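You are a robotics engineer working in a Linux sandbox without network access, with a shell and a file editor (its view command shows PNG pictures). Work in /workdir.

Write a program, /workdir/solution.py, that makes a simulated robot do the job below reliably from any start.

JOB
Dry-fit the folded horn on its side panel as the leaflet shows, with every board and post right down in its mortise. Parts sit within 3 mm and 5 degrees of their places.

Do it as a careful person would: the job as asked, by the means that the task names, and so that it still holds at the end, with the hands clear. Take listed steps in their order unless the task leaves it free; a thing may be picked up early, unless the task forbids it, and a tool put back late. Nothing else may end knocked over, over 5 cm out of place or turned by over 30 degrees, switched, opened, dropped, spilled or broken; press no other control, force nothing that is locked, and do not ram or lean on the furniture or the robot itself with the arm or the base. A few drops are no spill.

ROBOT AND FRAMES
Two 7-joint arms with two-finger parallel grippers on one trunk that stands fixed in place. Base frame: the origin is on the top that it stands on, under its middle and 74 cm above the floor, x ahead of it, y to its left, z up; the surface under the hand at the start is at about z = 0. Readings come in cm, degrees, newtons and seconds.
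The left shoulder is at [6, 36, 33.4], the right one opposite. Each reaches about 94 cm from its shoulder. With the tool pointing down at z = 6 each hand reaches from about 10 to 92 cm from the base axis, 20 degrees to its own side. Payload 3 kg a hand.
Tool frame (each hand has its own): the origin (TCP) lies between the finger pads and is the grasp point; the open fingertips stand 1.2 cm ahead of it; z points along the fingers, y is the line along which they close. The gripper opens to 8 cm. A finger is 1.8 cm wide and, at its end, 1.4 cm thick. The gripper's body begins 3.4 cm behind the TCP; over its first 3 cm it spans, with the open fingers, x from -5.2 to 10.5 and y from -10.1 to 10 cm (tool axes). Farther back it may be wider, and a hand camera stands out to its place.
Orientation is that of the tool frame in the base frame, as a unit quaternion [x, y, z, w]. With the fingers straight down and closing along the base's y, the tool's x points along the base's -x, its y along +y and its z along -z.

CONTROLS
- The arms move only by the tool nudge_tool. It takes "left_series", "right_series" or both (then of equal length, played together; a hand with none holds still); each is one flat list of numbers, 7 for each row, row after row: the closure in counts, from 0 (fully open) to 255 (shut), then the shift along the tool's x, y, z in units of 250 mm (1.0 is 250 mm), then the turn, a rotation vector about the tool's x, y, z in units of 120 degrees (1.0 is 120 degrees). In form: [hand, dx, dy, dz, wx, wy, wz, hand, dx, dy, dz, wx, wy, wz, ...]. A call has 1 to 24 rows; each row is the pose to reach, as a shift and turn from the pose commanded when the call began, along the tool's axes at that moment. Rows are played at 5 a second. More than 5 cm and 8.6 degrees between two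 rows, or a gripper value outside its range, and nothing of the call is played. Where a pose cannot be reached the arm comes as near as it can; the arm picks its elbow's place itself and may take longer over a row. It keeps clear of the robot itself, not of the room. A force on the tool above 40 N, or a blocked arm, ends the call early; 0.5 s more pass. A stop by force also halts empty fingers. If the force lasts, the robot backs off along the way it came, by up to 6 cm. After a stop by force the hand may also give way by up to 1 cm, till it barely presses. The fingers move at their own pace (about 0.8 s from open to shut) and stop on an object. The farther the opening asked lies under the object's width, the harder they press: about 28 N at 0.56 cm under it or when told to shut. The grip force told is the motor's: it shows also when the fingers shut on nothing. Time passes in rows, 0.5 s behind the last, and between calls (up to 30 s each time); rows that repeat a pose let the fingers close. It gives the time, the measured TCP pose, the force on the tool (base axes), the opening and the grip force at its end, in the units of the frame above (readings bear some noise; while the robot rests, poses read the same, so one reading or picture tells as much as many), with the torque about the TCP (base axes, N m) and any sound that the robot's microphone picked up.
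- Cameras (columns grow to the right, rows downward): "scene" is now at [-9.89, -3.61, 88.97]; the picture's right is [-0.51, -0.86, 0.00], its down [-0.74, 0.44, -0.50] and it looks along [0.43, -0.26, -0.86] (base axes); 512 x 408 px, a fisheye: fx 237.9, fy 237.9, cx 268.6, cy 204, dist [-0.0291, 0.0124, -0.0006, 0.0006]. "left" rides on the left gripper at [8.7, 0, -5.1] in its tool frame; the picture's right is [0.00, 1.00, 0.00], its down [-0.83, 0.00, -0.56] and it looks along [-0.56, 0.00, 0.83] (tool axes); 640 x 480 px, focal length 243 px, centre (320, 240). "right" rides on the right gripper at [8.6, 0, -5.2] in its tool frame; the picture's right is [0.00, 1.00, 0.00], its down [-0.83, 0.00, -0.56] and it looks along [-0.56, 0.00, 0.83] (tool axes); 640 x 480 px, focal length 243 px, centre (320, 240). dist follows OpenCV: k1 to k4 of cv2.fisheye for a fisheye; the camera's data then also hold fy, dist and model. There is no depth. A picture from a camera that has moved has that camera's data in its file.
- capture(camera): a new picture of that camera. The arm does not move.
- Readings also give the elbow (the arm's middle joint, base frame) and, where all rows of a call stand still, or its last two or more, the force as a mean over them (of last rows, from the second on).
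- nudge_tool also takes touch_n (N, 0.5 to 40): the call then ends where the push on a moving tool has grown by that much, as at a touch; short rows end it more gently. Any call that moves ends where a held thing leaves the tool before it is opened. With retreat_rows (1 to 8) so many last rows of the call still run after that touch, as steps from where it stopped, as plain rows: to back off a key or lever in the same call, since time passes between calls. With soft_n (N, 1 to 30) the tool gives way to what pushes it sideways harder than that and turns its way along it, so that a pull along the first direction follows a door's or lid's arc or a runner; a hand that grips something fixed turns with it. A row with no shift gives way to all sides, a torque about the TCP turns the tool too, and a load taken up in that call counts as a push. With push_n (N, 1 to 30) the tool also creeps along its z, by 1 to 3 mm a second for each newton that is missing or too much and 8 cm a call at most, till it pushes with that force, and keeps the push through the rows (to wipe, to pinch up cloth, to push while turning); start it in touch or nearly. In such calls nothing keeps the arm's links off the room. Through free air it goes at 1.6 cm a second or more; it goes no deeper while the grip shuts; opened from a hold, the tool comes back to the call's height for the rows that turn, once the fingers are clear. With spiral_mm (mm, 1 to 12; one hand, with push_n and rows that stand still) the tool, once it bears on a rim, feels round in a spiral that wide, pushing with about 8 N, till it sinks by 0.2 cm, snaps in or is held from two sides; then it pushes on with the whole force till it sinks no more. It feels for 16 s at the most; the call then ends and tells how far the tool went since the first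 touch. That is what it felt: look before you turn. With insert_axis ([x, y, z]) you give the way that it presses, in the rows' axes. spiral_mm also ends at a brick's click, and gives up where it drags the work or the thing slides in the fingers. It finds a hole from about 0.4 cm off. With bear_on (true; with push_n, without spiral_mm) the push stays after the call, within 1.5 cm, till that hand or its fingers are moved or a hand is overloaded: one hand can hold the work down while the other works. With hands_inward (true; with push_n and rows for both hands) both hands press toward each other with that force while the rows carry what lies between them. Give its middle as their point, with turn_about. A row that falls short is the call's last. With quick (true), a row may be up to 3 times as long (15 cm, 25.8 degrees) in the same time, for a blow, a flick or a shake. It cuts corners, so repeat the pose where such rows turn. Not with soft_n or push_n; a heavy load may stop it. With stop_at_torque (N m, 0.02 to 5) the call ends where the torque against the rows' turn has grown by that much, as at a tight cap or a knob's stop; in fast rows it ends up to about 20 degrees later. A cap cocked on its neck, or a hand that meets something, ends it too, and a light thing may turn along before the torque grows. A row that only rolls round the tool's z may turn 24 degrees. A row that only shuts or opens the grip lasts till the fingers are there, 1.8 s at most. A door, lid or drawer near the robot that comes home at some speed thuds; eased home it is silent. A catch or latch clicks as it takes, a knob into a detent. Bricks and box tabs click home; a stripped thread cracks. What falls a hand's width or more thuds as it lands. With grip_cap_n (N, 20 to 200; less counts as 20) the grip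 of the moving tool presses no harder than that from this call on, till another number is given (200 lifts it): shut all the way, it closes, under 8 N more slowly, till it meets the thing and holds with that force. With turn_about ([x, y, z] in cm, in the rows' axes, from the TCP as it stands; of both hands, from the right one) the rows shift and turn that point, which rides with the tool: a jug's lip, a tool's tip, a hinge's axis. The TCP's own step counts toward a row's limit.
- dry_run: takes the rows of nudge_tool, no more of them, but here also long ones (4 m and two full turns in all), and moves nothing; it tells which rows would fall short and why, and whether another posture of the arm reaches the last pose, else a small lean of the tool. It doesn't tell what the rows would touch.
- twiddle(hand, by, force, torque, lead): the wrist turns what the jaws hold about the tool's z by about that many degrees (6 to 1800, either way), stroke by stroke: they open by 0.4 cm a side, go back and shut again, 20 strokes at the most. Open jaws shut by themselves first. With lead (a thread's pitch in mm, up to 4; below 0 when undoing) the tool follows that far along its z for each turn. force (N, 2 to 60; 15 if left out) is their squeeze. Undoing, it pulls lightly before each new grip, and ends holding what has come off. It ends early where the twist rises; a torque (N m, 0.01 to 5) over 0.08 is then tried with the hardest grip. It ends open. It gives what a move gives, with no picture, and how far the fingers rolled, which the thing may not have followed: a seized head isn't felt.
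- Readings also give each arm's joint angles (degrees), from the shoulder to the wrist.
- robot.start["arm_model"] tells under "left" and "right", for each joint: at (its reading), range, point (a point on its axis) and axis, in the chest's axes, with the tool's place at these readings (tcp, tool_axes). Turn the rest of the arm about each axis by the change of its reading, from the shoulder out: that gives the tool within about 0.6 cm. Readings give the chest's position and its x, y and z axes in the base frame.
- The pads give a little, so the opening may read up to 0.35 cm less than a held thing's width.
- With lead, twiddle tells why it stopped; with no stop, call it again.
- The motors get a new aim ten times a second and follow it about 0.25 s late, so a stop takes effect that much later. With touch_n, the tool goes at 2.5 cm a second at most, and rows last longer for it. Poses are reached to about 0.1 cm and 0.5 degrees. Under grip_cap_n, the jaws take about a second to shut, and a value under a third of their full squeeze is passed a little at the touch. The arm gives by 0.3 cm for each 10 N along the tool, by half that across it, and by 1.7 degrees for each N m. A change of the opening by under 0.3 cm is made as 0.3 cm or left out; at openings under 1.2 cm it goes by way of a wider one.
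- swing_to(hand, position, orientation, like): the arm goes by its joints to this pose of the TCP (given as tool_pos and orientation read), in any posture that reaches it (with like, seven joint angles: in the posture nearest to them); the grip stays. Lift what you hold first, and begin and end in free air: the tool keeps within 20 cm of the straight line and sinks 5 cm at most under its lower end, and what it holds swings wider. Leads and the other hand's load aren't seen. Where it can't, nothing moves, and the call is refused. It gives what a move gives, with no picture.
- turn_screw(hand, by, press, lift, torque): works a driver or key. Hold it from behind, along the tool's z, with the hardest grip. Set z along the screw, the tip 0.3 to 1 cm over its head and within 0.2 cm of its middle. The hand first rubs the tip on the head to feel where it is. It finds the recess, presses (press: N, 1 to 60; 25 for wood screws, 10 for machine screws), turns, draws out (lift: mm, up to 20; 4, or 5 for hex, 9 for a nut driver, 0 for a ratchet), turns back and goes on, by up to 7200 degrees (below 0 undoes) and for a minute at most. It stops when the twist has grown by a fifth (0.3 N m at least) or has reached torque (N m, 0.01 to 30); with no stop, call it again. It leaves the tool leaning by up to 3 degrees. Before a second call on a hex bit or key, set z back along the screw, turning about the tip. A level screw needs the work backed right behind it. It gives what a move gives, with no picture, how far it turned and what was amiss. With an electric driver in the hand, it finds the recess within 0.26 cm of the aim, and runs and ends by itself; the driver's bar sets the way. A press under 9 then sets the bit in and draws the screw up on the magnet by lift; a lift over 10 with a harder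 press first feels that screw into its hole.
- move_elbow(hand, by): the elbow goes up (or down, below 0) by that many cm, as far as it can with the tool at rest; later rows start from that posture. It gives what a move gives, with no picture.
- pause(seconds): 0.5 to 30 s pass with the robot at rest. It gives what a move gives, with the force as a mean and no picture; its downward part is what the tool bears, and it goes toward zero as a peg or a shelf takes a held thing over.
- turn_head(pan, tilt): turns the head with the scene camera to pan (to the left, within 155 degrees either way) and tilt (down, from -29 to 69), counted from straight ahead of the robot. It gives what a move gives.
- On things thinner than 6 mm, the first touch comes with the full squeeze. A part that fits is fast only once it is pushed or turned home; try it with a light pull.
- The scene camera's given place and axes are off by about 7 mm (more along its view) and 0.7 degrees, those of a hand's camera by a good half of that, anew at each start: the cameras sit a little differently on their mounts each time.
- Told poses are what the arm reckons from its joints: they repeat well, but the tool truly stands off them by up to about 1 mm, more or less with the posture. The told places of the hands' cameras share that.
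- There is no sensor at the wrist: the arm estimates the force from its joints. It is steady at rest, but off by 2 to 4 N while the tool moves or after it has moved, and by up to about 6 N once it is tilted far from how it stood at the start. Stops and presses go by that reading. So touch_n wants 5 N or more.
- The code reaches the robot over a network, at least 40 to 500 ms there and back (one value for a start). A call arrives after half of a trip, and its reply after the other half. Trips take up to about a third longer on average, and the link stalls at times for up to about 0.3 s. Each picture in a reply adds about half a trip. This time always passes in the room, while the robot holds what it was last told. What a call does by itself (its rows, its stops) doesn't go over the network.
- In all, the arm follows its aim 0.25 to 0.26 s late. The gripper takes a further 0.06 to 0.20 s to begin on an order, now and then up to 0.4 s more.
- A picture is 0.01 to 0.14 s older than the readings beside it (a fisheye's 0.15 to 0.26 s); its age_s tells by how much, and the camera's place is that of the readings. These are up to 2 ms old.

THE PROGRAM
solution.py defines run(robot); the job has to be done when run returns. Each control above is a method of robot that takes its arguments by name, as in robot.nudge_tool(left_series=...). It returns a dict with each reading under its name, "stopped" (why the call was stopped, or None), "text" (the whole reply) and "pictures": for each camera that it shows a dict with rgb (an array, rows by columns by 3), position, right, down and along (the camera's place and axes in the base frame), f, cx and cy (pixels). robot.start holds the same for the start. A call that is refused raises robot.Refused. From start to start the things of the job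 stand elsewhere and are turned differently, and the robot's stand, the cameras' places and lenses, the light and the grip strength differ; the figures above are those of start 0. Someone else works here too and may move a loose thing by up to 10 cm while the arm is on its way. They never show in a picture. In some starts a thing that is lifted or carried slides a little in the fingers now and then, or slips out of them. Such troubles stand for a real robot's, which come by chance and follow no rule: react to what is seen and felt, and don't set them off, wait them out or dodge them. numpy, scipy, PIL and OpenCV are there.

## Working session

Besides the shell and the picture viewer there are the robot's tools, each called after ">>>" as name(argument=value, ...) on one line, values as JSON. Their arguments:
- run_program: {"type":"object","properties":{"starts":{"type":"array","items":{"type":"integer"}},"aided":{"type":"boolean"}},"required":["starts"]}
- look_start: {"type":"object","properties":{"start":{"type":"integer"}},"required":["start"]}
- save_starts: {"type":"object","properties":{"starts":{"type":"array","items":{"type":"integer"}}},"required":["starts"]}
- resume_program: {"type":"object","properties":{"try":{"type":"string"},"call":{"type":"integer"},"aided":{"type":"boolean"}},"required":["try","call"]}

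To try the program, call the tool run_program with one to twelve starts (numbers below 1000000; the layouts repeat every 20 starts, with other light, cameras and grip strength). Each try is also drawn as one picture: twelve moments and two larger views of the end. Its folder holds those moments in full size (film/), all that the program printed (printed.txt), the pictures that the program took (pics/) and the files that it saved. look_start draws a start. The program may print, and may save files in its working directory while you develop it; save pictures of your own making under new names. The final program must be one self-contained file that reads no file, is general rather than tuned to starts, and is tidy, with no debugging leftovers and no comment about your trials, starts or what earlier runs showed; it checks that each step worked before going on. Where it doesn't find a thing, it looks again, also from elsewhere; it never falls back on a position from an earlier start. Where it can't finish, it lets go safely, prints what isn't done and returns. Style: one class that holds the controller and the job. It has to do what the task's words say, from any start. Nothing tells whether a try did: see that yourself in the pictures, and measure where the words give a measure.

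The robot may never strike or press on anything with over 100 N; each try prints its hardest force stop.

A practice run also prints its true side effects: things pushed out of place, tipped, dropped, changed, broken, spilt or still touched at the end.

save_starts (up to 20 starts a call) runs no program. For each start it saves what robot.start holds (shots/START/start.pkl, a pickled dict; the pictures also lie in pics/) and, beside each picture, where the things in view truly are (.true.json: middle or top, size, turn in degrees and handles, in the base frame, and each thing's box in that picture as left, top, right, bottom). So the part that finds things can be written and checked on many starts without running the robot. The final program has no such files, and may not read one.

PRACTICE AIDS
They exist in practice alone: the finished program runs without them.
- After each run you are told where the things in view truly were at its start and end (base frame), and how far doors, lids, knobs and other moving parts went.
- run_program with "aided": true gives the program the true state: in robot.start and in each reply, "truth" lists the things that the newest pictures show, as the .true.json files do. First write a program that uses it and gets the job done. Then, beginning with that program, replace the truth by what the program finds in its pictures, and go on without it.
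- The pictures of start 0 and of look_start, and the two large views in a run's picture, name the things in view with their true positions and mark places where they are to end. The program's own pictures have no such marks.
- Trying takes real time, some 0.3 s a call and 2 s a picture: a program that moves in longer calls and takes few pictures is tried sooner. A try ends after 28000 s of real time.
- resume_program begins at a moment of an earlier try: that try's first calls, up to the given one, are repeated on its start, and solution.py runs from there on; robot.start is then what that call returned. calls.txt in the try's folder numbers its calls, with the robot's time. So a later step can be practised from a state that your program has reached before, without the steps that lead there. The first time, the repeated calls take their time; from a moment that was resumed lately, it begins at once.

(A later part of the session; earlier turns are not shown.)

```bash
cd /workdir; cat > dev/sol.py <<'EOF'
"""Dry-fit the folded horn: set eight boards and two posts into the mortises of the side panel.

Lengths are in cm and angles in degrees; poses are 4 x 4 matrices. The panel's frame lies in the
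middle of its top, x toward the spine's mortise. A part's frame lies in the middle of its foot,
x along the board (toward the baffle's opening) and z up.
"""
import itertools
from types import SimpleNamespace

import cv2
import numpy as np
from numpy.linalg import inv, norm
from scipy.optimize import least_squares
from scipy.spatial.transform import Rotation

PANEL_SIZE = (22.0, 30.0, 1.5)
HEIGHT, THICKNESS, TENON, SHOULDER = 8.7, 0.9, 0.6, 2.0
POST_RADIUS, PIN_RADIUS = 0.9, 0.475
RACK_FLOOR = -0.9
LENGTHS = {"spine": 26.6, "long divider": 16.4, "medium divider": 14.0, "short divider": 11.5,
           "deflector": 7.6, "post": 0.0, "baffle": 18.0, "end board": 20.6}
# The leaflet's steps in their order: the part, its mortise on the panel (x, y, turn), and the
# side step (x, y) that keeps it off its neighbours on the way down.
STEPS = (
    ("spine", (9.85, 0.0, 90.0), (0.0, 0.0)),
    ("long divider", (-1.11, 5.95, 0.0), (0.0, 0.0)),
    ("medium divider", (2.26, 2.10, 5.0), (-0.7, 0.0)),
    ("short divider", (-3.52, -3.57, 5.0), (0.0, 0.0)),
    ("deflector", (6.10, -10.10, 45.0), (-0.7, 0.0)),
    ("post", (3.5, 9.9, 0.0), (0.0, 0.0)),
    ("post", (-5.5, -9.0, 0.0), (0.0, 0.0)),
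    ("baffle", (-9.85, 4.32, 90.0), (-0.7, 0.0)),
    ("end board", (0.0, 13.85, 0.0), (0.0, 0.7)),
    ("end board", (0.0, -13.85, 0.0), (0.0, -0.7)),
)

HANDS = ("right", "left")
DOWN = np.diag([-1.0, 1.0, -1.0, 1.0])
PARK_AZIMUTH = {"right": 0.0, "left": 40.0}
PARK_RADIUS, PARK_HEIGHT = 40.0, {"right": 62.0, "left": 40.0}
GRIP_DEPTH = 1.1
CARRY_HEIGHT = 19.5
FULL_OPENING = 8.0


class Unfinished(Exception):
    pass


def frame(x=0.0, y=0.0, z=0.0, yaw=0.0, pitch=0.0, roll=0.0):
    pose = np.eye(4)
    pose[:3, :3] = Rotation.from_euler("ZYX", [yaw, pitch, roll], degrees=True).as_matrix()
    pose[:3, 3] = x, y, z
    return pose


def numbers(pose):
    """The inverse of frame()."""
    return np.r_[pose[:3, 3], Rotation.from_matrix(pose[:3, :3]).as_euler("ZYX", degrees=True)]


def twist(pose):
    return np.r_[pose[:3, 3], Rotation.from_matrix(pose[:3, :3]).as_rotvec(degrees=True)]


def apply(pose, points):
    return np.asarray(points, float) @ pose[:3, :3].T + pose[:3, 3]


def raised(pose, by):
    return frame(z=by) @ pose


def at_height(pose, z):
    return raised(pose, z - pose[2, 3])


class HornFitter:
    def __init__(self, robot):
        self.robot = robot
        self.reading = robot.start
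        self.aim = {hand: self.tool(hand) for hand in HANDS}
        self.opening = dict.fromkeys(HANDS, FULL_OPENING)
        self.parked = dict.fromkeys(HANDS, False)
        self.mount = {hand: np.eye(4) for hand in HANDS}
        self.panel = {}
        self.arms = {}
        for hand in HANDS:
            model = robot.start["arm_model"][hand]
            chest = np.array(robot.start["chest position"])
            home = np.eye(4)
            home[:3, :3], home[:3, 3] = np.transpose(model["tool_axes"]), chest + model["tcp"]
            axes = np.array(model["axis"])
            self.arms[hand] = SimpleNamespace(
                at=np.array(model["at"]), limits=np.array(model["range"]), home=home,
                points=chest + model["point"], axes=axes / norm(axes, axis=1)[:, None],
                shoulder=(chest + model["point"][0])[:2], sense=np.sign(axes[0, 2]))

    # ---------------------------------------------------------------- reach

    def forward(self, hand, joints):
        """The tool's pose, and each joint's point and axis."""
        arm = self.arms[hand]
        turns = Rotation.from_rotvec(arm.axes * np.radians(joints - arm.at)[:, None]).as_matrix()
        chain, points, axes = np.eye(4), [], []
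        for turn, point, axis in zip(turns, arm.points, arm.axes):
            points.append(apply(chain, point))
            axes.append(chain[:3, :3] @ axis)
            link = np.eye(4)
            link[:3, :3], link[:3, 3] = turn, point - turn @ point
            chain = chain @ link
        return chain @ arm.home, np.array(points), np.array(axes)

    def polar(self, hand, position):
        dx, dy = position[:2] - self.arms[hand].shoulder
        return np.hypot(dx, dy), np.degrees(np.arctan2(dy, dx))

    def wrist_roll(self, hand, pose):
        """About where the last joint stands at this pose."""
        arm = self.arms[hand]
        roll = arm.sense * (self.polar(hand, pose[:3, 3])[1] - numbers(pose @ DOWN)[3])
        low = arm.limits[6].mean() - 180
        return (roll - low) % 360 + low

    def reachable(self, hand, pose):
        """Whether the arm gets there with its elbow up, tucked in and clear of its limits."""
        arm = self.arms[hand]
        roll = self.wrist_roll(hand, pose)
        joints = np.array([arm.sense * self.polar(hand, pose[:3, 3])[1], 0, 0, 140, 0, 40, roll])
        free = [0, 1, 3, 4, 5, 6]
        for _ in range(25):
            tool, points, axes = self.forward(hand, joints)
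            turn = Rotation.from_matrix(pose[:3, :3] @ tool[:3, :3].T).as_rotvec()
            error = np.r_[pose[:3, 3] - tool[:3, 3], 30 * turn]
            if norm(error) < 0.03:
                break
            jacobian = np.c_[np.cross(axes, tool[:3, 3] - points), 30 * axes].T[:, free]
            step = np.degrees(np.linalg.solve(jacobian.T @ jacobian + 0.5 * np.eye(6), jacobian.T @ error))
            joints[free] += step * min(1, 20 / np.abs(step).max())
        else:
            return False
        low, high = arm.limits[6]
        return bool(42 < joints[3] < arm.limits[3, 1] - 2.5 and joints[5] > 8 and abs(joints[4]) < 100
                    and low + 8 < min(roll, joints[6]) and max(roll, joints[6]) < high - 8
                    and abs(points[2, 1]) < abs(arm.shoulder[1]) + 9)

    def route(self, hand, start, goal, load=None):
        """Poses from start to goal that keep off the shoulder and the leaflet, and turn the way the wrist can.

        load holds the corners of a carried part, in the tool's frame.
        """
        arm = self.arms[hand]
        a, b = numbers(start @ DOWN), numbers(goal @ DOWN)
        a[3], b[3] = self.wrist_roll(hand, start), self.wrist_roll(hand, goal)
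        nearest = min(self.polar(hand, a)[0], self.polar(hand, b)[0]), max(self.polar(hand, a)[0], self.polar(hand, b)[0])
        outline = [(x, y, -3.4) for x, y in ((0, -10), (0, 10), (10.5, 0), (-5.2, 0))]
        outline = np.array(outline + ([] if load is None else list(load)))
        count = 1 + int(max(norm(b[:3] - a[:3]) / 2, np.abs(b[3:] - a[3:]).max() / 4))
        poses = []
        for share in np.arange(1, count) / count:
            now = a + (b - a) * share
            radius, azimuth = self.polar(hand, now)
            wanted = min(nearest[0] + 12 * min(share, 1 - share), nearest[1], 36.0)
            now[:2] = arm.shoulder + (now[:2] - arm.shoulder) * max(1, wanted / radius)
            now[3] = azimuth - arm.sense * now[3]
            pose = frame(*now) @ DOWN
            if hand in self.panel:
                panel = self.panel[hand]
                corners = apply(inv(panel) @ pose, outline)
                excess = (corners[:, 0] - 13.5 - 0.5 * corners[:, 2]).max()
                pose[:3, 3] -= panel[:3, 0] * np.clip(excess, 0, 40 * min(share, 1 - share))
            poses.append(pose)
        return poses + [goal]

    # ---------------------------------------------------------------- motion

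    def tool(self, hand):
        pose = np.eye(4)
        pose[:3, :3] = Rotation.from_quat(self.reading[hand + "_orientation"]).as_matrix()
        pose[:3, 3] = self.reading[hand + "_tool_pos"]
        return pose

    def width(self, hand):
        return self.reading[hand + "_width"]

    def move(self, hand, poses, step=4.0, rest=1, **options):
        """Take the tool through the poses at `step` cm a row; tell whether it got there unhindered."""
        knots = [self.aim[hand]] + list(poses)
        legs = [twist(inv(a) @ b) for a, b in zip(knots, knots[1:])]
        ends = np.cumsum([0] + [max(norm(leg[:3]) / step, norm(leg[3:]) / 7.5, 1e-6) for leg in legs])
        rows = []
        for mark in np.linspace(0, ends[-1], int(np.ceil(ends[-1])) + 1)[1:]:
            index = min(np.searchsorted(ends, mark), len(legs)) - 1
            part = legs[index] * (mark - ends[index]) / (ends[index + 1] - ends[index])
            shift = frame(*part[:3])
            shift[:3, :3] = Rotation.from_rotvec(part[3:], degrees=True).as_matrix()
            rows.append(knots[index] @ shift)
        return self.play(hand, rows + [knots[-1]] * rest, **options)

    def play(self, hand, rows, **options):
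        closure = round(255 * (1 - self.opening[hand] / FULL_OPENING))
        for first in range(0, len(rows), 23):
            batch = rows[first:first + 23]
            series = []
            for row in batch:
                change = twist(inv(self.aim[hand]) @ row)
                series += [closure, *(change[:3] / 25).tolist(), *(change[3:] / 120).tolist()]
            self.reading = self.robot.nudge_tool(**{hand + "_series": series}, **options)
            self.aim[hand] = batch[-1]
            if self.reading["stopped"] or "out of reach" in self.reading["text"]:
                self.aim[hand] = self.tool(hand)
                return False
        return True

    def grip(self, hand, opening):
        self.opening[hand] = opening
        self.play(hand, [self.aim[hand]] * 3)

    def travel(self, hand, goal, height=0.0, load=None):
        """Go up to `height`, across and down to the goal."""
        start = self.aim[hand]
        over_start, over_goal = (at_height(pose, max(height, pose[2, 3])) for pose in (start, goal))
        return self.move(hand, [over_start] + self.route(hand, over_start, over_goal, load) + [goal])

    def park_pose(self, hand, z):
        azimuth = PARK_AZIMUTH[hand]
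        return frame(*self.arms[hand].shoulder, z, azimuth) @ frame(PARK_RADIUS) @ DOWN

    def park(self, hand):
        if not self.parked[hand]:
            low = self.park_pose(hand, 34.0)
            start = at_height(self.aim[hand], max(self.aim[hand][2, 3], 22.0 if hand in self.panel else 34.0))
            self.move(hand, [start] + self.route(hand, start, low) + [self.park_pose(hand, PARK_HEIGHT[hand])], rest=0)
            self.parked[hand] = True

    def engage(self, hand):
        """Give this hand the bench to itself."""
        self.park(HANDS[hand == HANDS[0]])
        if self.parked[hand]:
            self.move(hand, [self.park_pose(hand, 34.0)], rest=0)
            self.parked[hand] = False

    # ---------------------------------------------------------------- pictures

    def look(self, hand):
        self.reading = self.robot.capture(camera=hand)
        return self.view_of(hand, self.reading)

    def view_of(self, hand, reading):
        picture = reading["pictures"][hand]
        told, tool = np.eye(4), np.eye(4)
        axes = np.transpose([picture[key] for key in ("right", "down", "along")])
        told[:3, :3], told[:3, 3] = Rotation.from_matrix(axes).as_matrix(), picture["position"]
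        tool[:3, :3] = Rotation.from_quat(reading[hand + "_orientation"]).as_matrix()
        tool[:3, 3] = reading[hand + "_tool_pos"]
        image = cv2.GaussianBlur(np.asarray(picture["rgb"], np.float32), (0, 0), 0.6)
        return SimpleNamespace(hand=hand, image=image, f=picture["f"], centre=np.array([picture["cx"], picture["cy"]]),
                               told=told, camera=told @ self.mount[hand], tool=tool, gap=reading[hand + "_width"] / 2)

    @staticmethod
    def project(view, camera, points):
        local = (points - camera[:3, 3]) @ camera[:3, :3]
        return view.centre + view.f * local[..., :2] / np.maximum(local[..., 2:], 1e-3)

    @staticmethod
    def blocked(eye, points, boxes):
        """Which points lie behind one of the boxes (low corner, high corner), seen from the eye."""
        rays = points - eye
        rays = np.where(np.abs(rays) < 1e-9, 1e-9, rays)
        hidden = np.zeros(points.shape[:-1], bool)
        for low, high in boxes:
            a, b = (np.array(low) - eye) / rays, (np.array(high) - eye) / rays
            enter, leave = np.minimum(a, b).max(-1), np.maximum(a, b).min(-1)
            hidden |= (enter < leave) & (enter < 1) & (leave > 0)
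        return hidden

    def in_sight(self, view, camera, points, border=4):
        """Which points fall inside the picture and are not behind the gripper."""
        pixels = self.project(view, camera, points)
        size = np.array(view.image.shape[1::-1])
        inside = ((pixels > border) & (pixels < size - 1 - border)).all(-1)
        mount, gap = inv(view.tool) @ view.camera, view.gap
        boxes = [((-2.4, -10.5, -12), (2.4, 10.5, -3.7))]
        for near, far, low, high in ((gap + 0.06, gap + 1.7, -1.2, 1.35), (gap + 0.5, gap + 3.3, -4.5, -0.3)):
            boxes += [((-1.15, near, low), (1.15, far, high)), ((-1.15, -far, low), (1.15, -near, high))]
        return inside & ~self.blocked(mount[:3, 3], apply(mount @ inv(camera), points), boxes)

    def flatten(self, view, plane, half, pitch):
        """The picture as it falls on a plane, `half` cm to each side at `pitch` cm a pixel, and where it is valid."""
        xs, ys = (np.arange(-reach, reach + pitch / 2, pitch) for reach in half)
        points = np.stack([*np.meshgrid(xs, ys), np.zeros((len(ys), len(xs)))], -1)
        camera = inv(plane) @ view.camera
        pixels = self.project(view, camera, points).astype(np.float32)
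        image = cv2.remap(view.image, pixels, None, cv2.INTER_LINEAR, borderMode=cv2.BORDER_REPLICATE)
        return image, self.in_sight(view, camera, points)

    def trace(self, view, camera, edges, reach):
        """Find the model's edges in the picture, up to `reach` pixels from where they are expected.

        A row of edges is a point, the edge's direction and, where known, the way from light to dark.
        """
        edges = edges[self.in_sight(view, camera, edges[:, :3])]
        points = edges[:, :3]
        if not len(points):
            return points, points[:, :2], points[:, :2], np.zeros(0, bool)
        pixels = self.project(view, camera, points)
        along = self.project(view, camera, points + 0.01 * edges[:, 3:6]) - pixels
        along /= np.maximum(norm(along, axis=1), 1e-9)[:, None]
        across = along[:, ::-1] * (1, -1)
        darkward = np.sign(((self.project(view, camera, points + 0.01 * edges[:, 6:]) - pixels) * across).sum(1))
        offsets = np.arange(-reach - 1, reach + 1.01, 0.5)
        samples = pixels[:, None] + across[:, None] * offsets[:, None]
        profile = sum(cv2.remap(view.image, (samples + side * along[:, None]).astype(np.float32), None,
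                                cv2.INTER_CUBIC, borderMode=cv2.BORDER_REPLICATE) for side in (-1, 0, 1)) / 3
        slope = profile[:, 2:] - profile[:, :-2]
        score = np.where(darkward[:, None] == 0, norm(slope, axis=2) / np.sqrt(3), -darkward[:, None] * slope.mean(2))
        index = np.arange(len(points))
        best = 1 + (score[:, 1:-1] * np.exp(-0.25 * (offsets[2:-2] / reach) ** 2)).argmax(1)
        before, peak, after = (score[index, best + k] for k in (-1, 0, 1))
        shift = offsets[best + 1] + 0.25 * np.clip((before - after) / np.minimum(before - 2 * peak + after, -1e-6), -1, 1)
        found = (peak >= before) & (peak >= after) & (peak > 1.5 + 0.02 * profile.mean((1, 2)))
        return points, pixels + across * shift[:, None], across, found

    def fit(self, views, cameras, model, spread, reaches, start=None):
        """Adjust parameters till the model's edges lie on the pictures' edges.

        cameras(parameters) gives each view's camera in the model's frame, model(eye) the edges seen from
        there, and spread how far each parameter may plausibly be from zero. Returns the parameters and the
        share of the edges that was found in place.
        """
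        spread = np.array(spread, float)
        scaled = np.zeros(len(spread)) if start is None else start / spread

        def misses(scaled):
            return [((self.project(view, camera, points) - pixels) * across).sum(1)[found]
                    for view, camera, (points, pixels, across, found) in zip(views, cameras(scaled * spread), traces)]

        def residuals(scaled):
            errors = np.concatenate(misses(scaled)) / softness
            return np.r_[np.sign(errors) * np.sqrt(np.log1p(errors ** 2)), scaled]

        for reach in reaches:
            softness = max(0.4, reach / 5)
            traces = [self.trace(view, camera, model(camera[:3, 3]), reach)
                      for view, camera in zip(views, cameras(scaled * spread))]
            scaled = least_squares(residuals, scaled, method="lm", max_nfev=15 * len(spread)).x
        expected = sum(len(trace[0]) for trace in traces)
        return scaled * spread, (np.abs(np.concatenate(misses(scaled))) < 0.8).sum() / max(expected, 40)

    @staticmethod
    def line(a, b, spacing, darkward=(0, 0, 0), inset=0.15):
        a, b = np.array(a, float), np.array(b, float)
        length = norm(b - a)
        shares = np.linspace(inset / length, 1 - inset / length, max(3, int(length / spacing)))
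        return np.c_[a + shares[:, None] * (b - a), np.tile(np.r_[(b - a) / length, darkward], (len(shares), 1))]

    @staticmethod
    def circle(x, y, z, radius, count, darkward=0):
        angles = np.arange(count) * 2 * np.pi / count
        outward = np.c_[np.cos(angles), np.sin(angles), 0 * angles]
        return np.c_[(x, y, z) + radius * outward, np.cross((0, 0, 1), outward), darkward * outward]

    # ---------------------------------------------------------------- the panel

    @staticmethod
    def mortise_corners(name, place, slack=0.025):
        half = LENGTHS[name] / 2 - SHOULDER + slack, THICKNESS / 2 + slack
        corners = [(half[0] * i, half[1] * j, 0) for i, j in ((-1, -1), (1, -1), (1, 1), (-1, 1))]
        return apply(frame(*place[:2], 0, place[2]), corners)

    def panel_edges(self, eye):
        """Where each mortise's lit chamfer meets its wall, the foot of that wall, and the panel's outline."""
        rims = []
        for name, place, _ in STEPS:
            if name == "post":
                rims.append(self.circle(*place[:2], 0, PIN_RADIUS + 0.02, 12, -1))
                continue
            corners = self.mortise_corners(name, place, 0.02)
            for a, b in zip(corners, np.roll(corners, -1, 0)):
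                rims.append(self.line(a, b, 0.4, np.cross((0, 0, 1), (b - a) / norm(b - a)), 0.25))
        rims = np.vstack(rims)
        rims[:, 2] = -0.08
        sight = eye - rims[:, :3]
        facing = (sight * rims[:, 6:]).sum(1) / sight[:, 2]
        feet = rims[(facing > 0.012 * eye[2] + 0.15) & (facing < 1.0)]
        feet[:, 2], feet[:, 6:] = -0.58, -feet[:, 6:]
        corners = np.array([(-1, -1, 0), (1, -1, 0), (1, 1, 0), (-1, 1, 0)]) * PANEL_SIZE / 2
        outline = [self.line(a, b, 0.5, inset=3.5) for a, b in zip(corners, np.roll(corners, -1, 0))
                   if np.cross(b - a, eye - a)[2] > 0]
        return np.vstack([rims[facing > -0.6], feet] + outline)

    def match_panel(self, view, guess, reach, turns, lifts=(0.0,), pitch=0.25):
        """The pose near the guess at which the mortise pattern best fits the picture's dark lines, and how well."""
        best = -1.0, guess
        half = int(20 / pitch)
        patterns = {}
        for turn in turns:
            pattern = np.zeros((2 * half + 1, 2 * half + 1), np.uint8)
            for name, place, _ in STEPS:
                if name != "post":
                    corners = apply(frame(yaw=turn), self.mortise_corners(name, place))[:, :2] / pitch + half
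                    cv2.fillConvexPoly(pattern, np.round(corners * 16).astype(np.int32), 255, cv2.LINE_AA, 4)
            patterns[turn] = cv2.GaussianBlur(pattern.astype(np.float32), (0, 0), 0.25 / pitch)
        for lift in lifts:
            plane = guess @ frame(z=lift)
            image, valid = self.flatten(view, plane, (reach + half * pitch,) * 2, pitch)
            size = 2 * int(1.0 / pitch) + 1
            dark = cv2.morphologyEx(np.log(image.mean(2) + 8), cv2.MORPH_BLACKHAT, np.ones((size, size), np.uint8))
            dark = (np.clip(dark, 0, 0.4) * valid).astype(np.float32)
            dark -= cv2.GaussianBlur(dark, (0, 0), 1.5 / pitch)
            dark += np.random.default_rng(0).normal(0, 0.01, dark.shape).astype(np.float32)
            for turn, pattern in patterns.items():
                _, score, _, (column, row) = cv2.minMaxLoc(cv2.matchTemplate(dark, pattern, cv2.TM_CCOEFF_NORMED))
                if score > best[0]:
                    best = score, plane @ frame(column * pitch - reach, row * pitch - reach, 0, turn)
        return best

    def find_panel(self):
        """A rough pose of the panel, from high above the bench."""
        bench = frame(40.0, 0.0, PANEL_SIZE[2])
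        for hand, ahead, yaw in (("right", 0, 20), ("left", 0, -60), ("right", 12, 20), ("left", 12, -60), ("right", 6, 0)):
            self.engage(hand)
            side = self.arms[hand].shoulder
            self.travel(hand, frame(side[0] + 37 + ahead, side[1], 44, yaw, 15) @ DOWN)
            view = self.look(hand)
            score, panel = self.match_panel(view, bench, 48, range(0, 360, 4), pitch=0.4)
            if score > 0.2:
                return self.match_panel(view, panel, 2, np.arange(-3, 3.1, 1.0))[1]
        raise Unfinished("the side panel was not found")

    def viewpoint(self, hand, x, y, z, yaw, tilt):
        """The reachable tool pose nearest to this one over the panel, or None."""
        pose = self.panel[hand] @ frame(x, y, z, yaw, tilt) @ DOWN
        radius, azimuth = self.polar(hand, pose[:3, 3])
        outward = frame(yaw=azimuth)[:3, 0] * (1 if radius < 50 else -1)
        for shift in range(12):
            shifted = frame(*outward * shift) @ pose
            if self.reachable(hand, shifted):
                return shifted
        return None

    def calibrate(self, hand, rough):
        """Find how this hand's camera sits on its mount, and where this arm has to go to meet the panel."""
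        self.engage(hand)
        self.panel[hand] = rough
        self.opening[hand] = FULL_OPENING
        ahead = self.polar(hand, rough[:3, 3])[1] - numbers(rough)[3]
        views, cameras = [], []
        for turn, tilt, forward, aside, z in ((0, 0, -3, -5, 18), (0, 25, 4, 5, 16), (-75, 5, -3, 0, 18), (-35, 20, 3, -4, 17),
                                              (75, 5, -3, 0, 18), (35, 20, 3, 4, 17), (0, 10, 0, 0, 20), (50, 0, -4, 0, 21)):
            if len(views) >= 5:
                break
            x, y, _ = apply(frame(yaw=ahead + turn), (forward, aside, 0))
            pose = self.viewpoint(hand, x, y, z, ahead + turn, tilt)
            if pose is not None and self.travel(hand, pose):
                view = self.look(hand)
                camera = self.camera_over_panel(view, rough)
                if camera is not None:
                    views.append(view)
                    cameras.append(camera)
        if len(views) < 3 or not self.solve_mount(hand, views, cameras):
            raise Unfinished(f"the {hand} camera did not get a good look at the mortises")

    def camera_over_panel(self, view, rough):
        """The camera's pose in the panel's frame, from one close picture."""
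        _, panel = self.match_panel(view, rough, 4, (-1.5, 0.0, 1.5), np.arange(-2.5, 2.6, 0.5), 0.2)
        camera = inv(panel) @ view.camera
        change, share = self.fit([view], lambda p: [frame(*p) @ camera], self.panel_edges, (0.5,) * 3 + (1,) * 3, (6, 4, 2))
        return frame(*change) @ camera if share > 0.5 else None

    def solve_mount(self, hand, views, cameras):
        rough = self.panel[hand]

        def predicted(p):
            return [inv(rough @ frame(*p[6:])) @ view.told @ frame(*p[:6]) for view in views]

        def mismatch(p):
            return np.concatenate([twist(inv(a) @ b) * (1, 1, 1, 0.3, 0.3, 0.3) for a, b in zip(predicted(p), cameras)])

        start = least_squares(mismatch, np.zeros(10), loss="soft_l1", f_scale=0.1).x
        p, share = self.fit(views, predicted, self.panel_edges, (1.0,) * 10, (3, 2), start)
        self.mount[hand], self.panel[hand] = frame(*p[:6]), rough @ frame(*p[6:])
        self.note("calibration", hand, p[:6], numbers(self.panel[hand]), share, len(views))
        return share > 0.5

    def note(self, *items):
        pass

    # ---------------------------------------------------------------- planning

    @staticmethod
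    def grasp_pose(turn, offset, tilt):
        """The tool in a part's frame: `offset` from the middle toward the camera's side, which `tilt` raises."""
        return frame(z=HEIGHT - GRIP_DEPTH, yaw=turn) @ frame(-offset, pitch=tilt) @ DOWN

    @staticmethod
    def corners(name):
        half = max(LENGTHS[name] / 2, POST_RADIUS)
        return np.array([(x, 0, z) for x in np.linspace(-half, half, 5) for z in (0, HEIGHT)])

    def fingers_clear(self, tool, name, others):
        """Whether the opened fingers, at this pose in the panel's frame, stay off the other parts."""
        half = self.clearance(name) / 2 + 1.7
        points = apply(tool, [(x, y, z) for x in (-1.2, -0.4, 0.4, 1.2) for y in np.linspace(-half, half, 13) for z in (-0.8, 1.2)])
        for other in others:
            local = np.abs(apply(inv(other.pose), points)[:, :2])
            size = (LENGTHS[other.name] / 2, THICKNESS / 2) if other.name != "post" else (POST_RADIUS, POST_RADIUS)
            if (local < np.array(size) + 0.1).all(1).any():
                return False
        return True

    @staticmethod
    def clearance(name):
        """The opening with which the fingers come and go."""
        return 3.0 if name == "post" else 2.0

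    def plans(self, part, source, target):
        """Ways to carry a part from source to target (panel frame), the most comfortable first."""
        name = part.name
        if name == "post":
            turns, flips, offsets = range(0, 360, 30), range(0, 360, 30), (0,)
        else:
            turns, flips = (0, 180), (0,) if name == "baffle" and target[2, 3] > RACK_FLOOR + 0.15 else (0, 180)
            offsets = [s for s in np.arange(-4, 4.1, 0.5) if abs(s) <= LENGTHS[name] / 2 - SHOULDER + 0.25]
        options = []
        for hand, turn, flip, offset, tilt in itertools.product(HANDS, turns, flips, offsets, (0, 10, 15, 20, 25)):
            grasp, seat = self.grasp_pose(turn, offset, tilt), target @ frame(yaw=flip)
            ends = [self.panel[hand] @ pose @ grasp for pose in (source, seat)]
            radii = [self.polar(hand, pose[:3, 3])[0] for pose in ends]
            if min(radii) < 27.5 - 0.25 * tilt or max(radii) > 81:
                continue
            rolls = [self.wrist_roll(hand, pose) for pose in ends]
            cost = (tilt / 6 + abs(offset) * (0.4 + LENGTHS[name] / 25) + (abs(rolls[0]) + abs(rolls[1])) / 150
                    + max(0, max(radii) - 72) / 4 + 0.5 * self.parked[hand])
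            options.append(SimpleNamespace(hand=hand, grasp=grasp, seat=seat, ends=ends, cost=cost, how=(turn, flip, offset, tilt)))
        others = [other for other in self.parts if other is not part]
        for plan in sorted(options, key=lambda option: option.cost):
            hand = plan.hand
            if not all(self.fingers_clear(pose @ plan.grasp, name, others) for pose in (source, plan.seat)):
                continue
            lifted = [at_height(pose, CARRY_HEIGHT) for pose in plan.ends]
            if not all(self.reachable(hand, pose) for pose in plan.ends + lifted):
                continue
            load = apply(inv(plan.grasp), self.corners(name))
            path = self.route(hand, *lifted, load)
            swept = np.vstack([apply(pose, load)[:, :2] for pose in path])
            if (all(norm(swept - arm.shoulder, axis=1).min() > 12 for arm in self.arms.values())
                    and all(self.reachable(hand, pose) for pose in path[::4])):
                yield plan

    def itinerary(self, name, target):
        """The part to take for this step, and the moves that get it to its mortise."""
        waiting = [part for part in self.parts if part.name == name and not part.seated]
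        twins = [self.seat_pose(place) for other, place, _ in STEPS[self.step + 1:] if other == name]
        choices = []
        for part in waiting:
            plan = next(self.plans(part, part.pose, target), None)
            if plan:
                rest = [next(self.plans(twin, twin.pose, seat), None)
                        for twin, seat in zip([twin for twin in waiting if twin is not part], twins)]
                choices.append((plan.cost + sum(other.cost if other else 20 for other in rest), part, [plan]))
        for part, slot in itertools.product([] if choices else waiting, self.free_slots):
            if (slot.name == "post") == (name == "post") and LENGTHS[slot.name] >= LENGTHS[name]:
                for first in itertools.islice(self.plans(part, part.pose, slot.pose), 4):
                    second = next(self.plans(part, first.seat, target), None)
                    if second:
                        choices.append((first.cost + second.cost, part, [first, second]))
        if not choices:
            raise Unfinished(f"neither arm can take the {name} to its mortise")
        return min(choices, key=lambda choice: choice[0])[1:]

    @staticmethod
    def seat_pose(place):
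        return frame(place[0], place[1], -TENON, place[2])
EOF
cat > dev/t_plan.py <<'EOF'
import pickle,sys,time,itertools
from sol import *
np.set_printoptions(suppress=True,precision=2,linewidth=160)
class R: start=pickle.load(open('/workdir/shots/0/start.pkl','rb'))
RACK=[('spine',0,33.4,0),('long divider',0,26.2,0),('medium divider',0,-26.2,0),('short divider',-5,-22.6,0),('deflector',-5,22.6,0),('post',7,22.6,0),('post',7,-22.6,0),('baffle',0,-29.8,180),('end board',0,29.8,0),('end board',0,-33.4,0)]
if __name__=='__main__':
  for P in itertools.product((29,34,39),(-27,-22,-17,-12,-7)):
    t=time.time(); j=HornFitter(R); j.panel={h:frame(*P,1.5) for h in HANDS}; j.parked={'right':False,'left':True}
    j.parts=[SimpleNamespace(name=n,pose=frame(x,y,RACK_FLOOR,a),seated=False) for n,x,y,a in RACK]; j.free_slots=[]; out=[]
    for j.step,(name,place,side) in enumerate(STEPS):
        try: part,plans=j.itinerary(name,j.seat_pose(place))
        except Unfinished as e: out.append('NONE'); continue
        j.free_slots.append(SimpleNamespace(name=name,pose=part.pose)); part.pose=plans[-1].seat; part.seated=True
        j.parked={h:h!=plans[-1].hand for h in HANDS}
        out.append(name[:3]+':'+'+'.join(p.hand[0].upper()+'%d,%d'%p.how[:2]+(f's{p.how[2]:g}' if p.how[2] else '')+(f't{p.how[3]}' if p.how[3] else '') for p in plans))
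    print(P,' '.join(out),round(time.time()-t),flush=True)
EOF
cd dev; python3 t_plan.py
```

```text
(29, -27) spi:R0,0 lon:L0,0 med:R0,0s-0.5t10 sho:R0,0s-2t25 def:R0,0t10 pos:R330,60 pos:L300,330 baf:R180,180s-0.5+L180,0s-0.5 end:L0,0 end:R0,0s-0.5t20 2
(29, -22) spi:R0,0 lon:L0,0 med:R0,0t15 sho:R0,0s-2.5t25 def:L0,180 pos:R330,60 pos:L300,330 baf:R180,180t10+L180,0s-0.5 end:R0,0t10 end:L0,0 2
(29, -17) spi:R0,0 lon:L0,0 med:R0,0t20 sho:L0,0 def:L0,180s-1 pos:R0,60t10 pos:L300,0 baf:R180,180t20+L180,0s-0.5t10 end:R0,0t15 end:L0,0s-1 3
(29, -12) spi:R0,0 lon:R0,0 med:L0,0 sho:L0,0 def:R0,0 pos:R60,0 pos:L300,0 baf:R180,180s-0.5t20+L180,0s-1t10 end:R0,0 end:R0,0t20 3
(29, -7) spi:R0,0 lon:R0,0 med:L0,0 sho:L0,0 def:R0,0 pos:R60,0 pos:L300,0 baf:L180,0s-0.5 end:R0,0 end:L0,0s0.5 2
(34, -27) spi:R0,0 lon:R0,0s-0.5 med:R0,0 sho:R0,0t20 def:R0,0 pos:R330,60 pos:L300,0 baf:R180,180+L180,0s-0.5 end:L0,0 end:R0,0t10 2
(34, -22) spi:R0,0 lon:R0,0 med:R0,0s-1 sho:R0,0t20 def:R0,0 pos:R0,30 pos:L300,0 baf:R180,180+L180,0s-0.5 end:R0,0 end:R0,0t10 2
(34, -17) spi:R0,0 lon:R0,0 med:R0,0t10 sho:L0,0 def:L0,180 pos:R0,30 pos:L330,330 baf:R180,180s-1.5+L180,0s-0.5 end:R0,0 end:L0,0 2
(34, -12) spi:R0,0 lon:R0,0 med:R0,0t10 sho:L0,0 def:L0,180 pos:R0,60 pos:L330,330 baf:R180,180t10+L180,0s-0.5 end:L0,0 end:R0,0t10 3
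(34, -7) spi:R0,0 lon:R0,0 med:R0,0t10 sho:L0,0 def:R0,0 pos:R0,60 pos:L330,330 baf:L180,0s-0.5 end:L0,0s-0.5 end:R0,0t10 2
(39, -27) spi:R0,0 lon:R0,0 med:R0,0 sho:R0,0s-1.5 def:R0,0 pos:R330,60 pos:L300,0 baf:R180,180+L180,0s-0.5 end:L0,0 end:R0,0 3
(39, -22) spi:R0,0 lon:R0,0 med:R0,0 sho:R0,0t10 def:R0,0 pos:R0,30 pos:L330,330 baf:R180,180+L180,0s-0.5 end:L0,0 end:R0,0 3
(39, -17) spi:R0,0 lon:R0,0 med:R0,0 sho:R0,0t10 def:R0,0 pos:R0,30 pos:L330,330 baf:R0,0s-3.5 end:R0,0 end:R0,0 2
(39, -12) spi:R0,0 lon:R0,0 med:R0,0 sho:R0,0t10 def:R0,0 pos:R0,30 pos:R60,330 baf:R0,0s0.5 end:R0,0 end:R0,0 2
(39, -7) spi:R0,0 lon:R0,0 med:R0,0 sho:L0,0 def:L0,180 pos:R0,60 pos:R60,330 baf:R0,0s0.5 end:R0,0 end:R0,0 2
```

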